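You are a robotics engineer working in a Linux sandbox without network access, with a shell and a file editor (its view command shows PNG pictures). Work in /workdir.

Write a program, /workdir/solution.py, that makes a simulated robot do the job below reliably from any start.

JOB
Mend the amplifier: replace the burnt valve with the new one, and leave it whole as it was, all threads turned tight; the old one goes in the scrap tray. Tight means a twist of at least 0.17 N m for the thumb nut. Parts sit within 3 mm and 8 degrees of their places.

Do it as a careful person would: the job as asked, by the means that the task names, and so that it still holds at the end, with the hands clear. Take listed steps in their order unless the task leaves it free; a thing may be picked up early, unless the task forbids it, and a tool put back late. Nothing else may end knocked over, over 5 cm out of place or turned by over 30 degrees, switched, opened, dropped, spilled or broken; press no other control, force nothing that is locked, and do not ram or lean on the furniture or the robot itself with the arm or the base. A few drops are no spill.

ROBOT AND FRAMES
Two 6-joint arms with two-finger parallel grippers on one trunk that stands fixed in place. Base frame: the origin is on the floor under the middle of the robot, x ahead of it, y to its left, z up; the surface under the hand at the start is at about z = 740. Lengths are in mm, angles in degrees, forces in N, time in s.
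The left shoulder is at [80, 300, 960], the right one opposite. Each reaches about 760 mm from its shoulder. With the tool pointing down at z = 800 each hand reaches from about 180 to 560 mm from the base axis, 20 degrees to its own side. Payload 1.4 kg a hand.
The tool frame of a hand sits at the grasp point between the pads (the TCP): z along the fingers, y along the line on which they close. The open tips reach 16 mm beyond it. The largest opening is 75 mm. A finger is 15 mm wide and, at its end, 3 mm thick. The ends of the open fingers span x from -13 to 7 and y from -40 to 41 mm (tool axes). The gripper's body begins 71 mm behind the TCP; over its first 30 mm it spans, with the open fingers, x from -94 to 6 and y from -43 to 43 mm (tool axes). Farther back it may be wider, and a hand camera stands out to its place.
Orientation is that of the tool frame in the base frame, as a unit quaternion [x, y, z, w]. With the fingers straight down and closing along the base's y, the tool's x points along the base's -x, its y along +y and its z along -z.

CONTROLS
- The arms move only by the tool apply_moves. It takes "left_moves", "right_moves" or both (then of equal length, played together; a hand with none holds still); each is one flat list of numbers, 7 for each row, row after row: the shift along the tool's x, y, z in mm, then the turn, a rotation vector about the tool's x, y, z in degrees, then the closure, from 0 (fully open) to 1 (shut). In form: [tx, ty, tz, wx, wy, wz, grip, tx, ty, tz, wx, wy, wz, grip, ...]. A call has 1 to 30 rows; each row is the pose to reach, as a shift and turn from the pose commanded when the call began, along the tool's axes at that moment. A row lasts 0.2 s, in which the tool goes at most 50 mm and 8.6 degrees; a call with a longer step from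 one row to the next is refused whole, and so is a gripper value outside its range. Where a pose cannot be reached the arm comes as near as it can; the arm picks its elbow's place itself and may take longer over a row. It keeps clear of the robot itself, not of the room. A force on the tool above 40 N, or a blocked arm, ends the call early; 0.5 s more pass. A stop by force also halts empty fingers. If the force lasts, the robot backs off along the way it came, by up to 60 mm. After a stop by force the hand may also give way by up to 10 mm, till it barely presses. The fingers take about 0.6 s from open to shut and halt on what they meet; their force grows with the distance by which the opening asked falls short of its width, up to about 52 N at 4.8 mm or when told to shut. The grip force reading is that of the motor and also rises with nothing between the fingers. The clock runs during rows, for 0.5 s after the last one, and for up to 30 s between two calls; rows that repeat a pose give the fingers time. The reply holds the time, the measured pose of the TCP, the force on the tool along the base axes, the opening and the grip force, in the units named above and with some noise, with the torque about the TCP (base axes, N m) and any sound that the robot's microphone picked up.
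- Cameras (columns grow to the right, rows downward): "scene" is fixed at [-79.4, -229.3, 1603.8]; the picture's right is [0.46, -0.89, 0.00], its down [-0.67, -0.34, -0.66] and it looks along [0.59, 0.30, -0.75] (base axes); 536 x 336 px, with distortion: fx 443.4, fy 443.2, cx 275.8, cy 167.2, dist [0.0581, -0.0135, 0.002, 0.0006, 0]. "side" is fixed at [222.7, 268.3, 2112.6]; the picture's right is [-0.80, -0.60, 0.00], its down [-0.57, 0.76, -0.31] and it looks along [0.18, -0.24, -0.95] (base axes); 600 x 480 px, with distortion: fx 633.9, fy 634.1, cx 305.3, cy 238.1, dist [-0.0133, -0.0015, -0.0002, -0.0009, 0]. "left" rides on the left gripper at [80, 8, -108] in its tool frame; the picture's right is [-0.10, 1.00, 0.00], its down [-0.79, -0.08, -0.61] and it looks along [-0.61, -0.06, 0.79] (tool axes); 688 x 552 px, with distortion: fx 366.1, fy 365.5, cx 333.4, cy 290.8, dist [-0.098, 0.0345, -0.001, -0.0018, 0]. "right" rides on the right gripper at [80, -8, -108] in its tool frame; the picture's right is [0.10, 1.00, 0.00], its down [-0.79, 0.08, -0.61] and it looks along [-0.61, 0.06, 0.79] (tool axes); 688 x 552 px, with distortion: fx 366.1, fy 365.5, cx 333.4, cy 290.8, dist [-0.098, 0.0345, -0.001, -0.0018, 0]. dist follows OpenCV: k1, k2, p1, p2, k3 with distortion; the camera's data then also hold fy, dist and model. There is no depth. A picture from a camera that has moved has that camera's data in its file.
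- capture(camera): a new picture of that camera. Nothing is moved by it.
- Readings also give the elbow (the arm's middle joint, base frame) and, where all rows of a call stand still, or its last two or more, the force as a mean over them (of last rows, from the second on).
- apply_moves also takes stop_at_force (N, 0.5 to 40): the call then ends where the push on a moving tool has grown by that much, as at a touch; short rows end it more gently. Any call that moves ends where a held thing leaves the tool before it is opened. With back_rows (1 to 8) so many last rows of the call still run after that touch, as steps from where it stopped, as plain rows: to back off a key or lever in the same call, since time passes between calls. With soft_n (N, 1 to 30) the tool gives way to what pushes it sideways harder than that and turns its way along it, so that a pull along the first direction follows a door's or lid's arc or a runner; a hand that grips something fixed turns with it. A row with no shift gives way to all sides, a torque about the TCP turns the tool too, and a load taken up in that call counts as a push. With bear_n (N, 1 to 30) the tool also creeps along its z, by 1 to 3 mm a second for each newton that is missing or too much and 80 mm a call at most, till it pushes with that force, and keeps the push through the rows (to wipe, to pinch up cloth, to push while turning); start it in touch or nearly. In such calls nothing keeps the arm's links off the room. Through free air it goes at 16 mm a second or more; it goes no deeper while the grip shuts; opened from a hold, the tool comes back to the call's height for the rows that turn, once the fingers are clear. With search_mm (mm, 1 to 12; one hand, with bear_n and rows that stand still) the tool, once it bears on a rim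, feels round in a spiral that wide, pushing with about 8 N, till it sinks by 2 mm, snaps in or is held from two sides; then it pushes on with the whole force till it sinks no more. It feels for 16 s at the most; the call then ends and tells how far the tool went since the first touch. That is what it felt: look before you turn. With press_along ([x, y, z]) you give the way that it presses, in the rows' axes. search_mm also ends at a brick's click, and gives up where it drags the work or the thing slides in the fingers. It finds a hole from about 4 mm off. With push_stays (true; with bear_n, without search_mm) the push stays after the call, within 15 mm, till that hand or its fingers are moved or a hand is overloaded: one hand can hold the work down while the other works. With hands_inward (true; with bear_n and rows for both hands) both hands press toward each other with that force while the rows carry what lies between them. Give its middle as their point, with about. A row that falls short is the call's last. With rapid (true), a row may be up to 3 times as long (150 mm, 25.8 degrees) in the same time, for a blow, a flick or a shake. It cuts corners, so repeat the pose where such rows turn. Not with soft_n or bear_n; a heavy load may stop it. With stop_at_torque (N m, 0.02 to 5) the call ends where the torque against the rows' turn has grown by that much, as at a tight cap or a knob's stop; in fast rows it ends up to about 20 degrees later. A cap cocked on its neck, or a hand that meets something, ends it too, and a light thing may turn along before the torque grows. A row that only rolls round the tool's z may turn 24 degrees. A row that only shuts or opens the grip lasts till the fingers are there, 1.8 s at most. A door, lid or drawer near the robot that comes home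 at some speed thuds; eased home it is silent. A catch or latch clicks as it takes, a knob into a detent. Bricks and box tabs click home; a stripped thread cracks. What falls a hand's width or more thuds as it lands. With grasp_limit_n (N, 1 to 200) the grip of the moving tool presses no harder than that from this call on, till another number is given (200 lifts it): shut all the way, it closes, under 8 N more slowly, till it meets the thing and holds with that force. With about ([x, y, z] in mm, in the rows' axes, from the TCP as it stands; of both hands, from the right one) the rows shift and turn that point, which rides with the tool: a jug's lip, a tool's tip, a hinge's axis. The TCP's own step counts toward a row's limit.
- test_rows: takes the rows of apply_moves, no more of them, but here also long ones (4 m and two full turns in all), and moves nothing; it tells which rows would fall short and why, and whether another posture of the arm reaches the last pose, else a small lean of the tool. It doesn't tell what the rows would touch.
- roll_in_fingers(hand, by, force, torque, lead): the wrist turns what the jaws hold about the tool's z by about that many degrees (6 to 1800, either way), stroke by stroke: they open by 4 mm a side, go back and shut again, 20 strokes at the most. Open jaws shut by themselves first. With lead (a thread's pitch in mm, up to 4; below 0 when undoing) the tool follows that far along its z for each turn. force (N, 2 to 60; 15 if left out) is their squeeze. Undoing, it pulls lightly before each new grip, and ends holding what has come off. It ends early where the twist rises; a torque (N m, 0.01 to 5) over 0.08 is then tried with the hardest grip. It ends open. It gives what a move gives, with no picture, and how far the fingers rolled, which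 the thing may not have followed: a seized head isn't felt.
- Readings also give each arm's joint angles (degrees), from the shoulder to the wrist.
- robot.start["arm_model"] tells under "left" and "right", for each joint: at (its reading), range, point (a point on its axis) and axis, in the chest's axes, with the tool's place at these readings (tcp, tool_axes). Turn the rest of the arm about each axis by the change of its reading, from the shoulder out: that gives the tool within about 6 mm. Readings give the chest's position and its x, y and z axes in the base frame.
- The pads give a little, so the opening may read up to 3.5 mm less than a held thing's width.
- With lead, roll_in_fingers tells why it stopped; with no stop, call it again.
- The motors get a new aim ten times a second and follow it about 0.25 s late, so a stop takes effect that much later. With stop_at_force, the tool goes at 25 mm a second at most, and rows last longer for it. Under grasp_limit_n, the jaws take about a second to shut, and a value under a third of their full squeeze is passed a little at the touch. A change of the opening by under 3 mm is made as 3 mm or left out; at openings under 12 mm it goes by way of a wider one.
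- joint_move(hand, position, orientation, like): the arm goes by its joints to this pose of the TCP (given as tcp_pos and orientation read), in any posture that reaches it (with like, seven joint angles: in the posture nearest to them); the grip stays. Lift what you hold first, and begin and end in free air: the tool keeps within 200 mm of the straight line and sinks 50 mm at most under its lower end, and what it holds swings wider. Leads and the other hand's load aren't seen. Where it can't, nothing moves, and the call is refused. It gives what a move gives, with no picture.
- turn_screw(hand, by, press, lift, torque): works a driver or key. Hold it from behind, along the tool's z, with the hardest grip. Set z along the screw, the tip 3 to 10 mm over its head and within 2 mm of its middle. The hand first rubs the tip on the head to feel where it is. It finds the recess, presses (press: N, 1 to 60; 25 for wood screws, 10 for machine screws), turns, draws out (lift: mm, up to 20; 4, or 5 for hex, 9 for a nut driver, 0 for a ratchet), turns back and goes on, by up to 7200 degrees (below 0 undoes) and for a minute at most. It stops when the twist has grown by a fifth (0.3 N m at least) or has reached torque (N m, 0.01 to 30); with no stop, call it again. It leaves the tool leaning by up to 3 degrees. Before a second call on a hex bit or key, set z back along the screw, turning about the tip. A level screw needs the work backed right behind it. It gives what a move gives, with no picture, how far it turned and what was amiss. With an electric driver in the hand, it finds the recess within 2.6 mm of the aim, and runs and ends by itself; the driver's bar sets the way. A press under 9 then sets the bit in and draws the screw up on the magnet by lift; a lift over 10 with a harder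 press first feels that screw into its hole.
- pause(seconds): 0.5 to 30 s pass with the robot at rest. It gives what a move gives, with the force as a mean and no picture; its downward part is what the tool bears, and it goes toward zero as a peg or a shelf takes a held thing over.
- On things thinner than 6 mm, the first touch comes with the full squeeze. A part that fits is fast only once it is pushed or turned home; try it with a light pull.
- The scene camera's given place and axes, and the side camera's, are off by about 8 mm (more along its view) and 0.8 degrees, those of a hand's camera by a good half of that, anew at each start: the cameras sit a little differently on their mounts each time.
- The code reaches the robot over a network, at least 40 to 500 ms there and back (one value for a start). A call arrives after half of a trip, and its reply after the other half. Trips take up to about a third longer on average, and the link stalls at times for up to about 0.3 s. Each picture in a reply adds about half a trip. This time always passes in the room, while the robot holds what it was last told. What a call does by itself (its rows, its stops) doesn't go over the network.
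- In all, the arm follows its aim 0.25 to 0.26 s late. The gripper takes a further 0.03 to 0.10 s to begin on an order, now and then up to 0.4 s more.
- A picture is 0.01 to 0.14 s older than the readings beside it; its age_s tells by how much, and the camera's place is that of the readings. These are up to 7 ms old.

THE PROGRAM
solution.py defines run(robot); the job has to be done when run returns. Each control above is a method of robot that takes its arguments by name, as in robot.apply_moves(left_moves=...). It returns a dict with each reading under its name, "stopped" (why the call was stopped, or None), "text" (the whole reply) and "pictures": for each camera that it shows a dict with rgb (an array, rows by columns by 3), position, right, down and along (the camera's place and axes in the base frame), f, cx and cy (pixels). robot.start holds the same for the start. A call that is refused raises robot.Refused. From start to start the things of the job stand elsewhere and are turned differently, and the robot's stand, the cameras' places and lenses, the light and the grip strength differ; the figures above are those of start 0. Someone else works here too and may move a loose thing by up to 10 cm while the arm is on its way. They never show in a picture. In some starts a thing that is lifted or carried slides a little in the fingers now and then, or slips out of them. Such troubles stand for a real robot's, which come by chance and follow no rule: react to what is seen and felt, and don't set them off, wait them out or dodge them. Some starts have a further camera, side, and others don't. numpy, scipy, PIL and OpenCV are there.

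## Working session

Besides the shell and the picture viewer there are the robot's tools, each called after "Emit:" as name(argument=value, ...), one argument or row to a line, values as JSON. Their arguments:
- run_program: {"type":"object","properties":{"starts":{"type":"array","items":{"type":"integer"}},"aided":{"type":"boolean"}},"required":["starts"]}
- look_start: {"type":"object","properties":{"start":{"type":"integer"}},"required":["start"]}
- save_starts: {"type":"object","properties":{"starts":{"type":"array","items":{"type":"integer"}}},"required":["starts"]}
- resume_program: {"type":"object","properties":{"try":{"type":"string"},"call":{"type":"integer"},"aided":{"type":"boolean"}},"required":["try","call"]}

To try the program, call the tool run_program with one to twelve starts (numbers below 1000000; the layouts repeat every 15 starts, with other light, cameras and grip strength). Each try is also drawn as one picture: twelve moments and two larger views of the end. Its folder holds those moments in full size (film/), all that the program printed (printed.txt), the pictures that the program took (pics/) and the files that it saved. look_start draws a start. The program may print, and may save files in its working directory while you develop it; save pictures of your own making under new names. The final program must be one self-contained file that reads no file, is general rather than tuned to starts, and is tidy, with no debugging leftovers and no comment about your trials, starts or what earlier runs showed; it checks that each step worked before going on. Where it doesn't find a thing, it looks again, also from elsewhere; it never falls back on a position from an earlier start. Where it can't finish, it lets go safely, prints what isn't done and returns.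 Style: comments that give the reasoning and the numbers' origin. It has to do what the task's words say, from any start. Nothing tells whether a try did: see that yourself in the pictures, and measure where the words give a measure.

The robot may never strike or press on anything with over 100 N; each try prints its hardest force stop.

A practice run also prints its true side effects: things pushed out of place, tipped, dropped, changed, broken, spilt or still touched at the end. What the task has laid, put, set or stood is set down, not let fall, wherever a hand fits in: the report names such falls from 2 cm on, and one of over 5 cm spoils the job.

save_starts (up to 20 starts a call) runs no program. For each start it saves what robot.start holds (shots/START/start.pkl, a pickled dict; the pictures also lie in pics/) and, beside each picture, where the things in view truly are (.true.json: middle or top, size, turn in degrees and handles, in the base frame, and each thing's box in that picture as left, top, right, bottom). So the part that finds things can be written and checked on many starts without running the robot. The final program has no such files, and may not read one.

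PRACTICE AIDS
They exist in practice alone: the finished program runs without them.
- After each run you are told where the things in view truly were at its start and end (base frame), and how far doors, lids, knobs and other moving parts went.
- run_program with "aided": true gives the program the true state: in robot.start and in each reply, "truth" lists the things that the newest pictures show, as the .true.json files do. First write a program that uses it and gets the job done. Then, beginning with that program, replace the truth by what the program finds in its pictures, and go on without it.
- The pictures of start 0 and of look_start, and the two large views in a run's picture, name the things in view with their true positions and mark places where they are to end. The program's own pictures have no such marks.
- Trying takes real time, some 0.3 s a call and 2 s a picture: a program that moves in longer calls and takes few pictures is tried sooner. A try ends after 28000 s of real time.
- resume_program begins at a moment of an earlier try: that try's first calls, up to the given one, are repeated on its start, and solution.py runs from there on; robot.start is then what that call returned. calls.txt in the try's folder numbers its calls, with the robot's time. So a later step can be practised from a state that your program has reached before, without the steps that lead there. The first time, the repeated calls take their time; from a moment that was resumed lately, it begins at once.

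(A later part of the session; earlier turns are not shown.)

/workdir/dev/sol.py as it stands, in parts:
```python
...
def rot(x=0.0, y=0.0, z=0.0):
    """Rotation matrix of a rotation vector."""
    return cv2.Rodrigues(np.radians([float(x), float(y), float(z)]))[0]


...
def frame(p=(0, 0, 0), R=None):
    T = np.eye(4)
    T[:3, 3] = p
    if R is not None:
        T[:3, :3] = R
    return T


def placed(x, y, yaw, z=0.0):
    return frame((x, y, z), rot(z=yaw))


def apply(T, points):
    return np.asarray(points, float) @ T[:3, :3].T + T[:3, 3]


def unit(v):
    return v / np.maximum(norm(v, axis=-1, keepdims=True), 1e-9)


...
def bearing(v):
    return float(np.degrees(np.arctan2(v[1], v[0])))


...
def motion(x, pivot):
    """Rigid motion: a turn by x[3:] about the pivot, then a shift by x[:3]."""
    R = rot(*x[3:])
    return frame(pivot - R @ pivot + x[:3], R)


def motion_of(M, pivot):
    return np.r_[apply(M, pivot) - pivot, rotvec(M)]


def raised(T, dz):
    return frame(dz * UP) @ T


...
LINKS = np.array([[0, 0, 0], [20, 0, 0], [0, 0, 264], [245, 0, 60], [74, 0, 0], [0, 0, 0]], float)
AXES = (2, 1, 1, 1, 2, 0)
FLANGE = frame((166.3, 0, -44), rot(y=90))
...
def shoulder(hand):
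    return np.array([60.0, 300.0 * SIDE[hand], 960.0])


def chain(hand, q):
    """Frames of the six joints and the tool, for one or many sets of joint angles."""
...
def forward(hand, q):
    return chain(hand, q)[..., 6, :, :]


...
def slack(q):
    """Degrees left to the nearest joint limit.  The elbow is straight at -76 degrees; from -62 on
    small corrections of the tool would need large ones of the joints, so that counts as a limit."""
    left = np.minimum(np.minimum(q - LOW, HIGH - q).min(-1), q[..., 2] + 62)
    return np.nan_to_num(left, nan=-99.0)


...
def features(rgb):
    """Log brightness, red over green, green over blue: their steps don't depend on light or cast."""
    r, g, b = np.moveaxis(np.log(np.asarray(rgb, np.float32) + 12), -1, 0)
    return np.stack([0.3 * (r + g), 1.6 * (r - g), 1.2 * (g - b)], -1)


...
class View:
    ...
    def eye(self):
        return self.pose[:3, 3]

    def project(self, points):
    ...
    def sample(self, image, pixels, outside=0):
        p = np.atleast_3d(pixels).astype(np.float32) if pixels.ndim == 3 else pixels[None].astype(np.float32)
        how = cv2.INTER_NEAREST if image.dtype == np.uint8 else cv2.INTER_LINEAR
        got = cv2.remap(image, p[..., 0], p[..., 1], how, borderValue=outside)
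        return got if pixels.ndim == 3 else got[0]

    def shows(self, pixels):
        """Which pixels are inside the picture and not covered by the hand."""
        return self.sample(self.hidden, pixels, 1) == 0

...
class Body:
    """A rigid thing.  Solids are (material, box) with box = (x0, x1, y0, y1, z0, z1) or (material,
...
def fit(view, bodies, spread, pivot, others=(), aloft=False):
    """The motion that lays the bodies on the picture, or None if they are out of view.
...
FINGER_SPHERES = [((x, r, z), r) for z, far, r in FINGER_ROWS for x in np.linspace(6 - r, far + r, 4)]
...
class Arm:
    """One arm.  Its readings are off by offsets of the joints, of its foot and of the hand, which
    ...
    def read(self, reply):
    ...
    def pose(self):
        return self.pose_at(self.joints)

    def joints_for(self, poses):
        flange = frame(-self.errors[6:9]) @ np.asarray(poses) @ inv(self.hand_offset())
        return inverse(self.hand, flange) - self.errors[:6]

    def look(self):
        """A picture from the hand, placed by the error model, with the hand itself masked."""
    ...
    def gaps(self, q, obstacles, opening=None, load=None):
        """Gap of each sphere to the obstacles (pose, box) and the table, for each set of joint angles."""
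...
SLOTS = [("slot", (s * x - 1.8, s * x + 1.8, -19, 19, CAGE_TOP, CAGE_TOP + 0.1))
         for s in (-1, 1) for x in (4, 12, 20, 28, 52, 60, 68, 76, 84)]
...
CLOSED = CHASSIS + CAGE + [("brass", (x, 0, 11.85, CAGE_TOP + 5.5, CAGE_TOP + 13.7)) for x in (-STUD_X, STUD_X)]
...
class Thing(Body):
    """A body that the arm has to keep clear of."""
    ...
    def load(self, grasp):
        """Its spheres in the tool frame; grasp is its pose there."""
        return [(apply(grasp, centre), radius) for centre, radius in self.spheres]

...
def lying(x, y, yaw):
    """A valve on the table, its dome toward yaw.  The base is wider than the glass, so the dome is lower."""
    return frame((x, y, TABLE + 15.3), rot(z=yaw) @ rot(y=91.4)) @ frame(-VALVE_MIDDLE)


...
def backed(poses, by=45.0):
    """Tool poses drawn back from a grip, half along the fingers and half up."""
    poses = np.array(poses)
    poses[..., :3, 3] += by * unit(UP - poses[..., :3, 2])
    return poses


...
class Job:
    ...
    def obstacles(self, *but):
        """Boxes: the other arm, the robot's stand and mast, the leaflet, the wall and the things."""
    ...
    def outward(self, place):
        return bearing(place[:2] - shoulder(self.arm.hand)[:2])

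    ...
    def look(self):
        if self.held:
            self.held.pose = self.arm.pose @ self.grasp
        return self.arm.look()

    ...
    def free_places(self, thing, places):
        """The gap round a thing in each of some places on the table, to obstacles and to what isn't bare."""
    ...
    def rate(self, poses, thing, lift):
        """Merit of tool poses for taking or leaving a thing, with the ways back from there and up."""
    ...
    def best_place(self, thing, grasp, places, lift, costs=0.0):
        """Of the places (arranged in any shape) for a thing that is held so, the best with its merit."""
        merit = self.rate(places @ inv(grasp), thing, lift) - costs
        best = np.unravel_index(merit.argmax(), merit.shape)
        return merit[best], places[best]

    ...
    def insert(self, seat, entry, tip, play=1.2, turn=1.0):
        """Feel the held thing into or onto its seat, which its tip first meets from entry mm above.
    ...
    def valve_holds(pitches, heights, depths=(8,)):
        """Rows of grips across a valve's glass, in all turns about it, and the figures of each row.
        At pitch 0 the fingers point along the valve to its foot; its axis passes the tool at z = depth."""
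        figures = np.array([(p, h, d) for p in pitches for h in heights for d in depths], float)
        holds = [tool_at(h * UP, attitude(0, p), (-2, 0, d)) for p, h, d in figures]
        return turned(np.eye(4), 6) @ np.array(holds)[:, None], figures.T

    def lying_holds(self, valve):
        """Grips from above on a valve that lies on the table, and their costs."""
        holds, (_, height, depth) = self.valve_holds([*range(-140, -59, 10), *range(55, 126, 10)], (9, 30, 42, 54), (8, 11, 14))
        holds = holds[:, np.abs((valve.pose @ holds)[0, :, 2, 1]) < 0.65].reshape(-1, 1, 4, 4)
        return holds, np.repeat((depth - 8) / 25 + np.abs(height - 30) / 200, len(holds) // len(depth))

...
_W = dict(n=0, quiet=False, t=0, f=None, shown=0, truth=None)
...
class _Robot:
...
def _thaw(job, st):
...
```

```bash
cd /workdir && cat dev/lay.py dev/st.py && cat > dev/g7.py <<'E'
import sys,os,pickle;sys.path.insert(0,'/workdir/dev');os.chdir('/workdir/off');import sol
from sol import *
r=sol._Robot(None,'031_start7');job=Job(r);sol._thaw(job,pickle.load(open('/workdir/runs/031_start7/state_3.pkl','rb')))
v=job.new;arm=job.arm
holds,(p,h,d)=job.valve_holds([*range(-140,-39,10),*range(40,141,10)],(3,9,20,30,42,54),(8,11,14))
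P=v.pose@holds;ok=np.abs(P[...,2,1])<0.65
m=np.where(ok,job.rate(P,v,30),-9)
for i in np.argsort(-m.ravel())[:8]:
    a,b=np.unravel_index(i,m.shape);T=P[a,b];q=arm.joints_for(np.array([T,backed(T),raised(T,30)]));g=arm.gaps(q,job.obstacles(v),36,[])
    n=len(FINGER_SPHERES)
    print(round(m[a,b],2),p[a],h[a],d[a],'z',T[:3,2],'x',T[:3,0],'q',q[0].round(),'slack',slack(q).round(),'gaps',g[:,:n].min(1),g[:,n:2*n].min(1),g[:,2*n:].min(1),g[0,2*n:].argmin())
E
python dev/g7.py
```

```text
from sol import *
import pickle,json,glob,time
class Fake:
    def __init__(s,st): s.start=st
def layout(s,stage='closed'):
    st=pickle.load(open(f'/workdir/shots/{s}/start.pkl','rb'))
    th={}
    for f in glob.glob(f'/workdir/shots/{s}/pics/*.true.json'):
        for t in json.load(open(f))['things']: th[t['name']]=t
    c=th['valve cage'];job=Job(Fake(st));job.amp=amp=placed(*c['centre'][:2],c['yaw'])
    job.arm=min(job.arms.values(), key=lambda arm: norm(shoulder(arm.hand)[:2] - job.amp[:2, 3]))
    for a in job.arms.values(): a.q=a.joints_for(raised(a.pose,985-a.pose[2,3]))
    n=th['new valve'];t=th.get('scrap tray',th.get('amp scrap'))
    job.chassis=Thing('chassis',amp);job.cage=Thing('cage',amp);job.stand=Thing('stand',amp@placed(-181,-23,0))
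    job.new=Thing('new valve',lying(*n['centre'][:2],n['yaw']+82));job.old=Thing('burnt valve',raised(amp,SOCKET))
    job.tray=Thing('tray',placed(*t.get('centre',t.get('top'))[:2],t['yaw']))
    job.nuts=[Thing("nut", amp @ frame((side * STUD_X, 0, CAGE_TOP))) for side in (1, -1)]
    job.things=[job.chassis,job.stand,job.new,job.old,job.tray]+([job.cage]+job.nuts if stage=='closed' else [])
    return job,th
"""replay a run offline and keep (view, fit) of each SHOW"""
import sys,os,shutil,pickle,numpy as np
sys.path.insert(0,'/workdir/dev')
import sol
def collect(run,k):
    os.chdir('/tmp');got=[]
    import importlib;importlib.reload(sol)
    sol.SHOW=lambda tag,view,found,*m:got.append((tag,view,found,sol._W['n']))
    sol.run(None,run,k);return got
0.98 -120.0 3.0 14.0 z [ 0.39 -0.27 -0.88] x [ 0.72 -0.5   0.48] q [ 55.  45.  14.  30. -27. -91.] slack [27. 29. 27.] gaps [12.87 56.48 42.87] [29.77 73.37 59.77] [45.16 65.   64.04] 0
0.97 -120.0 9.0 14.0 z [ 0.39 -0.27 -0.88] x [ 0.72 -0.5   0.48] q [ 55.  45.  14.  29. -27. -92.] slack [26. 28. 26.] gaps [12.73 56.33 42.73] [29.62 73.23 59.62] [44.59 65.   59.3 ] 15
0.96 120.0 3.0 14.0 z [ 0.39 -0.27 -0.88] x [-0.72  0.5  -0.48] q [ 45.  39.  14.  30. -27.  76.] slack [42. 40. 42.] gaps [10.96 54.56 40.96] [28.6  41.66 28.62] [38.75 55.53 40.71] 0
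0.96 130.0 3.0 14.0 z [ 0.51 -0.36 -0.78] x [-0.64  0.45 -0.62] q [ 49.  40.  15.  28. -37.  81.] slack [37. 35. 37.] gaps [10.06 52.53 40.06] [35.71 64.14 47.48] [41.55 65.   61.23] 15
0.96 -120.0 3.0 14.0 z [ 0.44 -0.2  -0.87] x [ 0.69 -0.55  0.48] q [ 55.  42.  20.  20. -27. -91.] slack [27. 29. 27.] gaps [10.84 54.39 40.84] [26.62 70.17 56.62] [41.79 65.   61.22] 2
0.96 -120.0 3.0 14.0 z [ 0.34 -0.35 -0.87] x [ 0.75 -0.46  0.48] q [ 55.  49.   7.  39. -27. -91.] slack [27. 28. 27.] gaps [10.84 54.39 40.84] [26.62 70.17 56.62] [41.79 65.   65.  ] 0
0.96 130.0 9.0 14.0 z [ 0.51 -0.36 -0.78] x [-0.64  0.45 -0.62] q [ 48.  40.  15.  27. -37.  79.] slack [39. 36. 39.] gaps [ 9.92 52.39 39.92] [35.56 58.4  41.6 ] [41.4  65.   55.45] 15
0.95 -120.0 9.0 14.0 z [ 0.44 -0.2  -0.87] x [ 0.69 -0.55  0.48] q [ 55.  42.  20.  20. -27. -92.] slack [26. 28. 26.] gaps [10.7  54.25 40.7 ] [26.47 70.02 56.47] [41.58 65.   56.53] 15
```

```bash
cd /workdir && cat > dev/g7.py <<'E'
import sys,os,pickle;sys.path.insert(0,'/workdir/dev');os.chdir('/workdir/off');import sol
from sol import *
r=sol._Robot(None,'031_start7');job=Job(r);sol._thaw(job,pickle.load(open('/workdir/runs/031_start7/state_3.pkl','rb')))
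self=job;valve=job.new;arm=job.arm;out=self.outward(self.amp[:, 3])
places = np.array([lying(*apply(self.room, (x, y, 0))[:2], out + yaw) for x in range(-300, 130, 20) for y in range(-260, -80, 20) for yaw in range(0, 360, 20)])
places = places[self.free_places(valve, places) > 25];print(len(places),job.bare.mean())
upending = self.valve_holds([59], [54])[0][0]
upending = upending[(places[:1] @ upending)[:, 2, 2].argmin()]
merit = self.rate(places @ upending, valve, 30)
good = self.rng.permutation(np.flatnonzero(merit > max(merit.max(initial=0) - 0.2, 0.4)))[:60]
print(len(good),merit.max(),np.percentile([bearing(p[:2,2]) for p in places[good]],[0,25,50,75,100]),bearing(valve.pose[:2,2]))
places = places[good, None] @ np.array([placed(0, 0, roll) for roll in (0, -15, 15, -30, 30)])
holds,c=self.lying_holds(valve);t=self.rate(valve.pose@holds,valve,30)[:,0]
o=np.argsort(c-t);print(len(o),(t>0).sum())
for k,i in enumerate(o[:400:8]):
    T=valve.pose@holds[i,0];print(8*k,round(t[i]-c[i],2),T[:3,2],arm.joints_for(T)[5].round(),round(self.best_place(valve,inv(holds[i,0]),places,30)[0],2))
E
python dev/g7.py | head -36
```

```text
114 0.2979076479076479
9 0.7920701858120192 [ 99.58 119.58 159.58 159.58 159.58] -35.00100779092193
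5304 154
0 0.78 [ 0.39 -0.27 -0.88] -93.0 -39.26
8 0.67 [ 0.45 -0.32 -0.83] 77.0 -10.62
16 0.61 [ 0.34 -0.35 -0.87] -96.0 -10.76
24 0.58 [ 0.4  -0.39 -0.83] 78.0 -3.87
32 0.51 [ 0.36 -0.46 -0.82] 78.0 -5.09
40 0.49 [ 0.45 -0.32 -0.83] 74.0 -8.81
48 0.46 [ 0.15 -0.34 -0.93] -96.0 -0.33
56 0.42 [ 0.26 -0.18 -0.95] -96.0 0.01
64 0.39 [ 0.5  -0.13 -0.86] -96.0 -39.23
72 0.38 [ 0.24 -0.49 -0.84] -96.0 -4.83
80 0.34 [ 0.38 -0.15 -0.91] 73.0 -2.93
88 0.32 [ 0.24 -0.49 -0.84] -97.0 -1.27
96 0.28 [ 0.29 -0.42 -0.86] -98.0 -1.31
104 0.19 [ 0.47 -0.42 -0.78] -92.0 -39.21
112 0.13 [ 0.51 -0.36 -0.78] -89.0 -39.25
120 0.09 [ 0.37 -0.02 -0.93] -96.0 -39.19
128 0.03 [ 0.04 -0.5  -0.87] -96.0 -0.03
136 -0.03 [ 0.44 -0.2  -0.87] -98.0 -24.64
144 -0.09 [ 0.56 -0.29 -0.78] -88.0 -39.24
152 -0.12 [ 0.29 -0.42 -0.86] -98.0 -3.43
160 -0.25 [ 0.56 -0.29 -0.78] -94.0 -30.9
168 -0.34 [ 0.43  0.05 -0.9 ] -96.0 -39.19
176 -0.39 [ 0.42 -0.49 -0.76] -92.0 -39.19
184 -0.43 [ 0.36 -0.46 -0.82] 74.0 -19.03
192 -0.54 [ 0.42 -0.49 -0.76] -94.0 -39.2
200 -0.69 [ 0.6  -0.23 -0.76] -96.0 -21.41
208 -0.79 [ 0.55 -0.06 -0.84] -96.0 -39.34
216 -0.94 [ 0.15 -0.63 -0.76] -93.0 -36.61
224 -1.01 [ 0.04 -0.5  -0.87] -96.0 -1.37
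232 -1.08 [ 0.19 -0.56 -0.8 ] -93.0 -34.08
240 -1.14 [-0.01 -0.57 -0.82] -98.0 -0.86
248 -1.3 [ 0.4  -0.39 -0.83] 72.0 -8.69
256 -1.39 [ 0.22 -0.65 -0.72] 75.0 -6.76
```

```bash
cd /workdir && cat > dev/err.py <<'E'
"""err.py RUNGLOB thing : belief and picture-fit errors against the truth, mapped into my frame by the amplifier"""
import sys,glob,pickle;sys.path.insert(0,'/workdir/dev');from eq import *
key=sys.argv[2]
for f in sorted(glob.glob('/workdir/data/'+sys.argv[1]+'.pkl')):
    S=pickle.load(open(f,'rb'));c=[t for t in S[0]['truth'] if t['name']=='valve cage'][0];M=S[0]['amp']@inv(placed(*c['centre'][:2],c['yaw']));print(f[-15:],'frame yaw',round(bearing(M[:2,0]),2))
    for s in S:
        if key not in s['things'] or s['k']>int(sys.argv[3]): continue
        ts={k:Thing(*x) for k,x in s['things'].items()};t=ts[key];v=load(s);m=apply(t.pose,t.middle);p=v.project(m[None]);held=s['held']==key
        if not v.shows(p)[0] and not held or norm(m-v.eye)>300: continue
        tr=apply(s['amp'],(-181,-23,760)) if key=='stand' else apply(M,[x for x in s['truth'] if x['name']==t.name][0]['centre'])
        others=[o for o in ts.values() if o is not t]
        g=fit(v,[t],np.kron(np.eye(2),s['tool'][:3,:3])*[3,.7,3,.7,4,.7],s['tool'][:3,3],others,aloft=True) if held else fit(v,[t],np.diag([2,2,.8,.2,.2,2]),m,others)
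        if g: print(s['n'],'held' if held else '    ','belief',(m-tr).round(1),'fit',(apply(g.motion,m)-tr).round(1),'ray',unit(m-v.eye),round(g.quality,2))
E
python dev/err.py 031_start11 new 3 | head -14; python dev/err.py '031_start11' stand 3 | head; grep "   x " runs/031_start11/log.txt | tail -1; grep tips runs/031_start11/log.txt
```

```text
031_start11.pkl frame yaw 0.65
29      belief [3.3 3.5 0.3] fit [2.1 6.5 0.5] ray [-0.21  0.49 -0.85] 0.28
33      belief [3.3 3.5 0.3] fit [4.  5.  0.1] ray [ 0.08 -0.01 -1.  ] 0.37
44      belief [3.3 3.5 0.3] fit [3.7 3.5 0.4] ray [ 0.12  0.18 -0.98] 0.34
47      belief [3.6 3.5 0.3] fit [5.3 4.9 0.1] ray [ 0.28 -0.21 -0.94] 0.22
57 held belief [6.6 4.8 1.3] fit [6.8 4.3 1. ] ray [ 0.36 -0.3  -0.89] 0.27
60 held belief [0.6 3.3 0. ] fit [ 0.8  3.  -0.1] ray [ 0.31 -0.27 -0.91] 0.35
69      belief [ 0.4  4.2 -1.6] fit [-2.6  5.5 -1.6] ray [-0.03 -0.02 -1.  ] 0.38
72      belief [-2.6  5.7  0.3] fit [-0.3  2.8  0.5] ray [ 0.03 -0.06 -1.  ] 0.28
78 held belief [-0.3  2.4  0.9] fit [-2.4  3.4  2. ] ray [-0.01 -0.05 -1.  ] 0.36
82 held belief [ 0.8 -1.2 -0.8] fit [-1.8  0.3  1.4] ray [ 0.91 -0.42  0.  ] 0.45
92 held belief [ 1.6 -1.4 -1.5] fit [ 0.7 -1.2  0.6] ray [ 0.88 -0.48  0.01] 0.5
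122 held belief [ 3.2 -3.  -1.2] fit [ 2.5 -3.   0.9] ray [ 0.88 -0.48  0.01] 0.5
145 held belief [ 1.5 -0.8 -0.4] fit [ 0.7 -0.9  1.7] ray [ 0.88 -0.48  0.01] 0.5
031_start11.pkl frame yaw 0.65
29      belief [1.6 0.7 0. ] fit [3.  3.5 0.4] ray [-0.25  0.23 -0.94] 0.43
33      belief [1.6 0.7 0. ] fit [3.3 2.7 0.1] ray [ 0.07 -0.29 -0.95] 0.54
39      belief [1.6 0.7 0. ] fit [3.  2.1 0.4] ray [-0.18 -0.01 -0.98] 0.39
44      belief [1.6 0.7 0. ] fit [1.9 0.5 0.6] ray [ 0.12 -0.19 -0.97] 0.46
82      belief [1.6 0.7 0. ] fit [-1.1 -1.6  1.3] ray [ 0.86 -0.37 -0.34] 0.47
92      belief [-1.1 -1.6  1.3] fit [-1.7 -1.   1.1] ray [ 0.81 -0.46 -0.37] 0.53
122      belief [-1.7 -1.   1.1] fit [-1.  -2.6  1.6] ray [ 0.81 -0.46 -0.36] 0.61
145      belief [-1.  -2.6  1.6] fit [-1.4 -0.2  1.9] ray [ 0.81 -0.47 -0.36] 0.6
217      belief [-1.4 -0.2  1.9] fit [-2.2 -1.2  1.8] ray [ 0.85 -0.39 -0.35] 0.59
[25 95s]    x [ -0.     0.33   0.39   5.4    0.88  -0.16   0.    -0.    -2.12  -2.94   3.51   2.53   0.14   0.06  -0.01   5.32 -20.49   0.53] [0.91 0.84 0.62 0.14 0.17 0.18]
[25 95s] tips [224.42 237.75 427.95 254.5 ] [ 0.09 78.6   0.05] [-3.32  3.26  3.01] [-0.26 -0.5   0.59]
```

```bash
cd /workdir && cat > dev/bl.py <<'E'
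"""bl.py RUNGLOB.. : sightings of the amplifier over whole runs -> data/sight_RUN.pk"""
import sys,glob,os,pickle,numpy as np,multiprocessing as mp
sys.path.insert(0,'/workdir/dev');os.chdir('/workdir/off');import sol
from sol import *
cv2.setNumThreads(1)
def one(d):
    name=os.path.basename(d);r=sol._Robot(None,name);job=Job(r);sol._thaw(job,pickle.load(open(d+'/state_2.pkl','rb')))
    cal=job.arm;arm=Arm(r,cal.hand);arm.errors,arm.mount=cal.errors,cal.mount;out=[];amp=job.amp;last=None
    for n,e in enumerate(r.old['log']):
        rep=e['r']
        if e['name']!='capture':
            if cal.hand+'_tcp_pos' in rep: arm.read(rep)
            continue
        if e['kw']['camera']!=cal.hand: continue
        f=d+'/state_c%d.pkl'%n;bodies=[Body(CLOSED+SLOTS,amp)];others=[];held=None
        if os.path.exists(f):
            j=Job(r);sol._thaw(j,pickle.load(open(f,'rb')));held=j.held;arm.closure=j.arm.closure
            if held: held.pose=arm.pose@j.grasp
            bodies=[j.cage,j.chassis] if norm(j.cage.pose[:3,3]-amp[:3,3])<5 and held is not j.cage else [j.chassis];others=[t for t in j.things if t not in bodies]
            for b in bodies: b.pose=amp
        sol._W['n']=n;v=arm.look();v.pose=inv(amp)@v.pose
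        for b in bodies+others: b.pose=inv(amp)@b.pose
        g=fit(v,bodies,[2,2,2,.5,.5,.5],(0,0,860),others)
        if g and g.quality>.25 and g.support>70: out.append(dict(n=n,cal=not os.path.exists(f),q=arm.q,s=arm.trail/arm.BACKLASH,seen=inv(v.pose)@g.motion,info=g.information,held=held and held.name))
    pickle.dump(dict(S=out,hand=cal.hand,mount=cal.given_mount,errors=cal.errors,amp=amp),open('/workdir/data/sight_%s.pk'%name,'wb'));return name,len(out)
if __name__=='__main__': print(mp.Pool(2).map(one,[d for d in sorted(sum((glob.glob('/workdir/runs/'+a) for a in sys.argv[1:]),[])) if os.path.exists(d+'/state_2.pkl') and os.path.exists(d+'/log.pkl')],1))
E
cat > dev/bf.py <<'E'
import sys,glob,pickle,numpy as np
sys.path.insert(0,'/workdir/dev');from sol import *
pivot=np.array([0,0,860.]);scatter=np.diag(np.array([.4,.4,.4,.1,.1,.1])**2)
def grav(hand,q):
    F=chain(hand,q);tau=np.zeros(6)
    for k,c,m in((1,(0,0,130),1.2),(2,(120,0,60),.9),(3,(74,0,20),.45),(6,(-30,0,-110),.75)):
        p=apply(F[k],c)
        for j in range(min(k,5)+1): tau[j]+=np.cross(p-F[j,:3,3],(0,0,-9.81*m))@F[j,:3,AXES[j]]/1000
    return tau
def solve(D,S,dev):
    def seen(s,x):
        q=s['q']+x[:6]+s['s']*(Arm.BACKLASH+x[18:24])+x[24:30]*s['g']+x[30:36]*np.tanh(s['g']/.05)+x[36:42]*np.radians(s['q'])
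        return inv(frame(x[6:9])@forward(D['hand'],q)@frame(x[9:12],rot(*x[12:15]))@D['mount'])@D['amp']@placed(*x[15:18])
    dev=np.r_[Arm.UNKNOWN,18,18,3,dev]+1e-5;x=np.r_[D['errors'],np.zeros(len(dev)-15)];act=np.flatnonzero(dev>1e-3)
    miss=lambda s,x:motion_of(inv(seen(s,x))@s['seen'],pivot)
    for it in range(3):
        H=np.diag(dev[act]**-2.);g=-x[act]/dev[act]**2;c=0
        for s in S:
            m=miss(s,x);J=np.transpose([(m-miss(s,x+.01*np.eye(len(x))[i]))/.01 for i in act]);W=inv(inv(s['info']+1e-3*np.eye(6))+scatter);c+=m@W@m;W=W/(1+m@W@m/30)
            H+=J.T@W@J;g+=J.T@W@m
        x[act]+=np.linalg.solve(H,g)
    return x,c/len(S)/6,miss
Z=np.zeros(6);O=np.ones(6)
if __name__=='__main__':
  for f in sorted(glob.glob('/workdir/data/sight_*.pk')):
    D=pickle.load(open(f,'rb'));S=D['S']
    for s in S: s['g']=grav(D['hand'],s['q'])
    row=[]
    for tag,dev in(('base',[Z,Z,Z,Z]),('play',[.2*O,Z,Z,Z]),('flex',[Z,[0,.2,.2,1,1,1],Z,Z]),('gside',[Z,Z,[0,0,0,.3,.3,.3],Z]),('gain',[Z,Z,Z,O])):
        x,c,_=solve(D,S,np.concatenate(dev));row.append('%s %.2f'%(tag,c)+(' '+str((Arm.BACKLASH+x[18:24]).round(2)) if tag=='play' else ''))
    print(f[-14:-3],len(S),*row)
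E
python dev/bl.py '030_*' '031_*' && time python dev/bf.py
```

```text
[('030_start0', 24), ('030_start12', 45), ('030_start2', 12), ('030_start4', 31), ('030_start5', 42), ('030_start9', 30), ('031_start0', 11), ('031_start1', 22), ('031_start11', 12), ('031_start3', 13), ('031_start6', 41), ('031_start7', 14), ('031_start8', 23)]
_030_start0 24 base 2.63 play 2.54 [0.19 0.09 0.04 0.08 0.06 0.08] flex 2.32 gside 2.61 gain 2.27
030_start12 45 base 1.59 play 1.45 [0.17 0.07 0.03 0.06 0.08 0.09] flex 1.32 gside 1.15 gain 1.38
_030_start2 12 base 2.54 play 2.33 [ 0.12  0.08  0.05  0.05 -0.03  0.04] flex 2.14 gside 2.50 gain 1.78
_030_start4 31 base 1.89 play 1.64 [0.17 0.03 0.03 0.06 0.08 0.06] flex 1.49 gside 1.60 gain 1.33
_030_start5 42 base 3.12 play 2.90 [0.17 0.09 0.04 0.06 0.06 0.09] flex 2.41 gside 2.81 gain 2.29
_030_start9 30 base 1.70 play 1.16 [0.13 0.07 0.06 0.11 0.02 0.04] flex 1.36 gside 1.42 gain 1.36
_031_start0 11 base 1.80 play 1.52 [0.19 0.06 0.01 0.09 0.11 0.02] flex 1.55 gside 1.57 gain 1.38
_031_start1 22 base 1.12 play 0.82 [0.18 0.02 0.   0.07 0.06 0.06] flex 0.82 gside 1.01 gain 0.78
031_start11 12 base 4.50 play 3.32 [ 0.11  0.09  0.02 -0.05  0.03  0.01] flex 4.03 gside 4.15 gain 3.66
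_031_start3 13 base 1.53 play 1.38 [0.17 0.09 0.05 0.06 0.03 0.12] flex 1.12 gside 1.52 gain 1.03
_031_start6 41 base 2.88 play 2.72 [0.16 0.07 0.04 0.05 0.03 0.03] flex 2.31 gside 2.71 gain 2.26
_031_start7 14 base 2.18 play 1.42 [ 0.12 -0.   -0.02  0.04 -0.06  0.05] flex 1.72 gside 1.78 gain 1.81
_031_start8 23 base 3.10 play 2.62 [ 0.11  0.1   0.03  0.04 -0.02  0.05] flex 2.64 gside 2.89 gain 2.39
real	0m15.097s
user	0m15.249s
sys	0m0.032s
```

```bash
cd /workdir && cat > dev/bg.py <<'E'
import sys,glob,pickle,numpy as np,multiprocessing as mp
sys.path.insert(0,'/workdir/dev');from bf import *
BL=np.array([.16,.06,.03,.06,.05,.06])
G={'tilt':[.5,.5],'focal':[1.],'links':[1.]*15,'axes':[.3]*18,'h1':[1.]*12,'h2':[.3]*12,'h4':[.15]*12,'flex':[0,.2,.2,1,1,1],'gside':[0,0,0,.2,.2,.2],'gain':[1.]*6,'bend':[.2]*3,'size':[1.,1.]}
def fk(hand,q,e):
    T=frame(shoulder(hand),rot(*e['tilt'],0));L=np.r_[[np.zeros(3)],np.reshape(e['links'],(5,3))];A=np.reshape(e['axes'],(6,3))
    for j,a in enumerate(AXES): T=T@frame(LINKS[j]+L[j],rot(*A[j]))@frame(R=rot(*(np.eye(3)[a]*q[j])))
    return T@FLANGE
def model(D,on):
    dev=np.r_[Arm.UNKNOWN,18,18,3,np.concatenate([np.array(G[k])*(k in on) for k in G])]+1e-6;cuts=np.cumsum([len(v) for v in G.values()])[:-1]
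    def miss(s,x):
        e=dict(zip(G,np.split(x[18:],cuts)));r=np.radians(s['q'])
        q=s['q']+x[:6]+s['s']*BL+e['flex']*s['g']+e['gside']*np.tanh(s['g']/.05)+e['gain']*r
        for k,m in(('h1',1),('h2',2),('h4',4)): q=q+e[k][:6]*np.sin(m*r)+e[k][6:]*np.cos(m*r)
        T=inv(frame(x[6:9])@fk(D['hand'],q,e)@frame(x[9:12],rot(*x[12:15]))@D['mount'])@D['amp']@placed(*x[15:18])
        p=apply(T,pivot);T=frame((0,0,p[2]*e['focal'][0]/100))@T
        return motion_of(inv(T)@s['seen'],pivot)
    return dev,miss
def fitted(D,S,on):
    dev,miss=model(D,on);x=np.r_[D['errors'],np.zeros(len(dev)-15)];act=np.flatnonzero(dev>1e-3)
    for it in range(3):
        H=np.diag(dev[act]**-2.);g=-x[act]/dev[act]**2;c=0
        for s in S:
            m=miss(s,x);J=np.transpose([(m-miss(s,x+.01*np.eye(len(x))[i]))/.01 for i in act]);W=inv(inv(s['info']+1e-3*np.eye(6))+scatter);c+=np.log(1+m@W@m/30)*30;W=W/(1+m@W@m/30)
            H+=J.T@W@J;g+=J.T@W@m
        x[act]+=np.linalg.solve(H,g)
    return x,c+(x/dev)@(x/dev)+np.linalg.slogdet(H*np.outer(dev[act],dev[act]))[1],miss
def one(f):
    D=pickle.load(open(f,'rb'));S=D['S']
    for s in S: s['g']=grav(D['hand'],s['q'])
    r=[fitted(D,S,on.split('+')) for on in ['']+sys.argv[1:]]
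    return f[-14:-3],len(S),round(r[0][1]),[round(a[1]-r[0][1]) for a in r[1:]],r[1][0][18:][np.abs(r[1][0][18:])>1e-4].round(2)[:12]
if __name__=='__main__':
    print(sys.argv[1:])
    for r in mp.Pool(2).map(one,sorted(glob.glob('/workdir/data/sight_*.pk')),1): print(*r)
E
time python dev/bg.py focal tilt links axes h1 h2 h4 flex gside gain
```

```text
['focal', 'tilt', 'links', 'axes', 'h1', 'h2', 'h4', 'flex', 'gside', 'gain']
_030_start0 24 310 [3, -37, -31, -28, 6, -3, -5, -16, 2, -6] [-0.03]
030_start12 45 453 [-3, 7, 1, 4, -5, -15, -23, -40, -77, -2] [-0.39]
_030_start2 12 217 [1, -42, -21, -37, 6, 1, 1, 0, 4, 7] [-0.25]
_030_start4 31 362 [0, -28, -36, -26, -38, -37, 2, -35, -30, -34] [-0.35]
_030_start5 42 652 [4, -195, -78, -185, -73, -72, -34, -67, -36, -73] [-0.01]
_030_start9 30 309 [3, -20, -15, -11, -4, -15, -9, -27, -24, -11] [0.02]
_031_start0 11 188 [-1, -12, -5, -7, 11, 1, -2, 6, 2, 17] [-0.72]
_031_start1 22 216 [3, -22, -16, -9, 20, 10, 14, -12, 1, 4] [0.]
031_start11 12 286 [1, -38, -39, -45, 2, -8, -18, 1, 1, 5] [-0.46]
_031_start3 13 200 [0, -38, -11, -27, 11, 3, 0, -5, 5, 8] [-0.6]
_031_start6 41 589 [4, -138, -80, -163, -52, -58, -27, -68, -23, -61] [0.04]
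_031_start7 14 219 [1, -29, -22, -20, 2, -10, -14, -11, -14, 9] [-0.45]
_031_start8 23 395 [-3, -90, -88, -104, -36, -37, -32, -23, -7, -29] [-0.57]
real	0m30.231s
user	0m59.805s
sys	0m0.041s
```

```bash
cd /workdir && time python dev/bg.py tilt tilt+focal tilt+links tilt+axes tilt+h1 tilt+h2 tilt+flex tilt+gside tilt+gain tilt+flex+gside tilt+flex+gside+gain
```

```text
['tilt', 'tilt+focal', 'tilt+links', 'tilt+axes', 'tilt+h1', 'tilt+h2', 'tilt+flex', 'tilt+gside', 'tilt+gain', 'tilt+flex+gside', 'tilt+flex+gside+gain']
_030_start0 24 310 [-37, -34, -46, -26, -18, -27, -50, -32, -32, -47, -24] [-0.16 -0.44]
030_start12 45 453 [7, 4, 9, 7, 2, -8, -38, -76, 5, -70, -48] [-0.06 -0.07]
_030_start2 12 217 [-42, -51, -52, -38, -25, -30, -38, -40, -35, -36, -28] [-0.28 -0.66]
_030_start4 31 362 [-28, -28, -48, -24, -56, -51, -75, -78, -55, -83, -70] [-0.09 -0.53]
_030_start5 42 652 [-195, -191, -199, -187, -175, -185, -210, -223, -189, -226, -203] [ 0.25 -0.75]
_030_start9 30 309 [-20, -17, -22, -9, -11, -22, -40, -44, -19, -44, -22] [-0.08 -0.37]
_031_start0 11 188 [-12, -12, -10, -7, 0, -10, -20, -17, -2, -19, 1] [-0.13 -0.43]
_031_start1 22 216 [-22, -19, -22, -8, 5, -3, -28, -23, -11, -24, -3] [-0.16 -0.35]
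031_start11 12 286 [-38, -38, -53, -44, -36, -47, -47, -42, -43, -47, -46] [-0.41 -0.36]
_031_start3 13 200 [-38, -37, -36, -26, -2, -14, -31, -35, -16, -29, -7] [ 0.23 -0.48]
_031_start6 41 589 [-138, -134, -165, -164, -153, -155, -179, -153, -153, -175, -155] [-0.16 -0.78]
_031_start7 14 219 [-29, -27, -34, -21, -1, -12, -27, -31, -6, -25, -6] [-0.01 -0.66]
_031_start8 23 395 [-90, -95, -132, -106, -102, -105, -107, -86, -100, -103, -100] [-0.09 -0.92]
real	0m35.538s
user	1m10.419s
sys	0m0.049s
```

```bash
cd /workdir && sed -i "s/'tilt':\[.5,.5\]/'tilt':[.8,.8]/; s/'flex':\[0,.2,.2,1,1,1\]/'flex':[0,.1,.1,.4,.4,.4]/" dev/bg.py && python dev/bg.py tilt+flex+gside | cut -c1-150;  python dev/bg.py tilt+flex | cut -c1-150
```

```text
['tilt+flex+gside']
_030_start0 24 310 [-49] [-0.07 -0.62  0.04 -0.    0.41  0.26 -0.01 -0.02  0.08 -0.  ]
030_start12 45 453 [-74] [-0.08 -0.18  0.02  0.01  0.23  0.1   0.    0.15  0.13  0.06]
_030_start2 12 217 [-40] [-0.25 -0.89  0.05  0.06  0.1   0.02 -0.    0.01  0.12 -0.01]
_030_start4 31 362 [-88] [-0.14 -0.73  0.03  0.04  0.28  0.22 -0.01  0.12  0.12 -0.01]
_030_start5 42 652 [-230] [ 0.2  -0.76  0.02  0.08  0.16 -0.24  0.16  0.09 -0.  ]
_030_start9 30 309 [-47] [-0.06 -0.44  0.03 -0.01  0.33  0.15 -0.03  0.11  0.09 -0.14]
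_031_start0 11 188 [-20] [-0.03 -0.84  0.03 -0.02  0.49  0.33 -0.03  0.04  0.18 -0.12]
_031_start1 22 216 [-27] [-0.12 -0.46  0.04 -0.01  0.24  0.27  0.    0.1   0.04 -0.  ]
031_start11 12 286 [-49] [-0.23 -0.94  0.06  0.08  0.42  0.34  0.01  0.02  0.28  0.02]
_031_start3 13 200 [-33] [ 0.21 -0.55  0.04  0.02  0.07 -0.11  0.    0.02  0.08 -0.01]
_031_start6 41 589 [-178] [-0.03 -0.95  0.04 -0.01  0.27  0.55 -0.02  0.12  0.08 -0.04]
_031_start7 14 219 [-28] [-0.02 -0.68  0.02 -0.01  0.26  0.18 -0.01  0.1  -0.   -0.03]
_031_start8 23 395 [-106] [ 0.01 -1.16  0.05  0.13  0.18  0.35 -0.01  0.06  0.12 -0.01]
['tilt+flex']
_030_start0 24 310 [-52] [-0.1  -0.57  0.04 -0.    0.38  0.54 -0.01]
030_start12 45 453 [-38] [-0.07 -0.15  0.04  0.02  0.49  0.69  0.05]
_030_start2 12 217 [-41] [-0.27 -0.81  0.05  0.06  0.05  0.43 -0.  ]
_030_start4 31 362 [-74] [-0.09 -0.7   0.04  0.02  0.52  0.83 -0.11]
_030_start5 42 652 [-215] [ 0.24 -0.69  0.03  0.04  0.33  0.1  -0.08]
_030_start9 30 309 [-41] [-0.06 -0.39  0.03 -0.03  0.46  0.4  -0.24]
_031_start0 11 188 [-16] [-0.04 -0.71  0.02 -0.03  0.43  0.87 -0.19]
_031_start1 22 216 [-31] [-0.13 -0.4   0.04 -0.    0.28  0.36 -0.02]
031_start11 12 286 [-42] [-0.35 -0.57  0.04  0.05  0.27  0.91 -0.01]
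_031_start3 13 200 [-36] [ 0.22 -0.53  0.04  0.02  0.06  0.2  -0.01]
_031_start6 41 589 [-180] [-0.02 -0.97  0.04 -0.01  0.31  0.91 -0.07]
_031_start7 14 219 [-30] [-0.04 -0.66  0.02 -0.02  0.37  0.12 -0.03]
_031_start8 23 395 [-109] [-0.04 -1.04  0.05  0.12  0.17  0.64 -0.03]
```

```bash
cd /workdir && cat > dev/bh.py <<'E'
import sys,glob,pickle,numpy as np,multiprocessing as mp
sys.path.insert(0,'/workdir/dev');from bf import *
BL=np.array([.16,.06,.03,.06,.05,.06])
def sag(q,kind,g):
    if kind==1: return np.array([0,.035,.02,.28,.25,0])*g+np.array([0,0,0,.08,.1,0])*np.tanh(g/.05)
    if kind==2:
        r=np.radians(q);dip=r[1]+r[2]+r[3];a,b=np.cos(dip),-np.sin(r[4])*np.sin(dip)
        return np.array([0,.25*np.sin(r[1]),0,.36*a+.08*np.tanh(25*a),.1*b+.1*np.tanh(8*b),0])
    return 0
def run(D,tilt,kind,bl):
    def miss(s,x):
        q=s['q']+x[:6]+s['s']*bl+sag(s['q'],kind,s['g']);sh=shoulder(D['hand'])
        T=inv(motion(np.r_[x[6:9],x[18],x[19]-.5*bool(tilt),0],sh)@forward(D['hand'],q)@frame(x[9:12],rot(*x[12:15]))@D['mount'])@D['amp']@placed(*x[15:18])
        s['at']=apply(inv(s['seen']),(0,-30,130));s['T']=T
        return motion_of(inv(T)@s['seen'],pivot)
    dev=np.r_[Arm.UNKNOWN,18,18,3,tilt+1e-4,tilt+1e-4];x=np.r_[D['errors'],np.zeros(5)]
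    for it in range(3):
        H=np.diag(dev**-2.);g=-x/dev**2
        for s in D['S']:
            if not s['cal']: continue
            m=miss(s,x);J=np.transpose([(m-miss(s,x+d))/.01 for d in .01*np.eye(20)]);W=inv(inv(s['info']+1e-3*np.eye(6))+scatter);W=W/(1+m@W@m/30)
            H+=J.T@W@J;g+=J.T@W@m
        x+=np.linalg.solve(H,g)
    e=[]
    for s in D['S']:
        if s['cal'] or s['held']=='cage' or np.sqrt(np.diag(inv(s['info']+1e-3*np.eye(6))))[:3].max()>1: continue
        miss(s,x);e.append(motion_of(inv(s['T'])@s['seen'],s['at']))
    return np.array(e).reshape(-1,6),apply(D['amp'],(*x[15:17],0))[:2]
def one(f):
    D=pickle.load(open(f,'rb'))
    for s in D['S']: s['g']=grav(D['hand'],s['q'])
    return [run(D,*a) for a in V]
V=[(0,0,Arm.BACKLASH),(0,0,BL),(.5,0,BL),(.5,1,BL),(.5,2,BL),(.3,2,BL)]
if __name__=='__main__':
    R=mp.Pool(2).map(one,sorted(glob.glob('/workdir/data/sight_*.pk')),1)
    for i,v in enumerate(V):
        e=np.vstack([r[i][0] for r in R]);print(v[:2],len(e),'rms',np.sqrt((e**2).mean(0)),'p50/90 of |d|',np.percentile(norm(e[:,:3],axis=1),[50,90]))
    for i in(0,4): print(np.array([r[i][1] for r in R]).round().tolist())
E
python dev/bh.py
```

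```text
(0, 0) 155 rms [0.97 1.11 0.88 0.24 0.23 0.13] p50/90 of |d| [1.37 2.48]
(0, 0) 155 rms [0.95 1.1  0.95 0.24 0.23 0.11] p50/90 of |d| [1.3  2.69]
(0.5, 0) 155 rms [0.88 0.9  0.85 0.22 0.17 0.12] p50/90 of |d| [1.09 2.4 ]
(0.5, 1) 155 rms [0.83 0.64 0.72 0.2  0.15 0.11] p50/90 of |d| [0.85 1.88]
(0.5, 2) 155 rms [0.81 0.6  0.7  0.2  0.15 0.11] p50/90 of |d| [0.81 1.75]
(0.3, 2) 155 rms [0.81 0.6  0.7  0.2  0.15 0.11] p50/90 of |d| [0.81 1.77]
[[416.0, -172.0], [419.0, 184.0], [458.0, -208.0], [477.0, 234.0], [467.0, 124.0], [430.0, -240.0], [415.0, -172.0], [432.0, -171.0], [402.0, -167.0], [463.0, 122.0], [431.0, -171.0], [420.0, -172.0], [413.0, -181.0]]
[[414.0, -172.0], [418.0, 184.0], [456.0, -208.0], [477.0, 234.0], [466.0, 124.0], [429.0, -240.0], [414.0, -172.0], [430.0, -171.0], [400.0, -167.0], [461.0, 122.0], [429.0, -171.0], [418.0, -173.0], [412.0, -181.0]]
```

```bash
cd /workdir
cat > dev/et.py <<'E'
import sys,glob,pickle;sys.path.insert(0,'/workdir/dev');from eq import *
ims=[];res={0:[],1:[]}
for f in sorted(glob.glob('/workdir/data/*.pkl')):
    for s in pickle.load(open(f,'rb')):
        if 'tray' not in s['things'] or s['held']: continue
        T=s['things']['tray'][1];v=load(s);d=unit(v.eye-apply(T,(0,0,750)))
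        if d[2]<.8 or norm(v.eye-apply(T,(0,0,750)))>330: continue
        px=v.project(apply(T,np.mgrid[-34:35:1.,-56:57:1.,755:756].reshape(3,-1).T));ok=v.shows(px)
        if ok.mean()<.8: continue
        b=[t for t in s['truth'] if t['name']=='burnt valve'];full=int(bool(b) and b[0]['centre'][2]<770)
        c=v.sample(v.smooth,px[ok]);g=c[:,:2].mean(1);ref=np.percentile(g,60);F=features(c)
        res[full].append([(g<k*ref).mean() for k in(.4,.5,.6)]+[((g<.75*ref)&(F[:,2]-F[:,1]<.3)).mean()])
        if full: ims.append(cv2.resize(v.sample(v.smooth,px).reshape(69,113,3)[...,::-1],None,fx=3,fy=3))
for k in res: print(k,len(res[k]),np.percentile(res[k],[0,50,100],axis=0))
cv2.imwrite('/workdir/v/a.png',np.hstack(ims[:5]))
E
python dev/et.py
```

```text
0 12 [[0.   0.   0.   0.01]
 [0.   0.02 0.05 0.02]
 [0.01 0.05 0.08 0.04]]
1 4 [[0.04 0.08 0.17 0.2 ]
 [0.08 0.15 0.23 0.23]
 [0.12 0.23 0.31 0.26]][ WARN:0@0.940] global loadsave.cpp:1063 imwrite_ Unsupported depth image for selected encoder is fallbacked to CV_8U.
```

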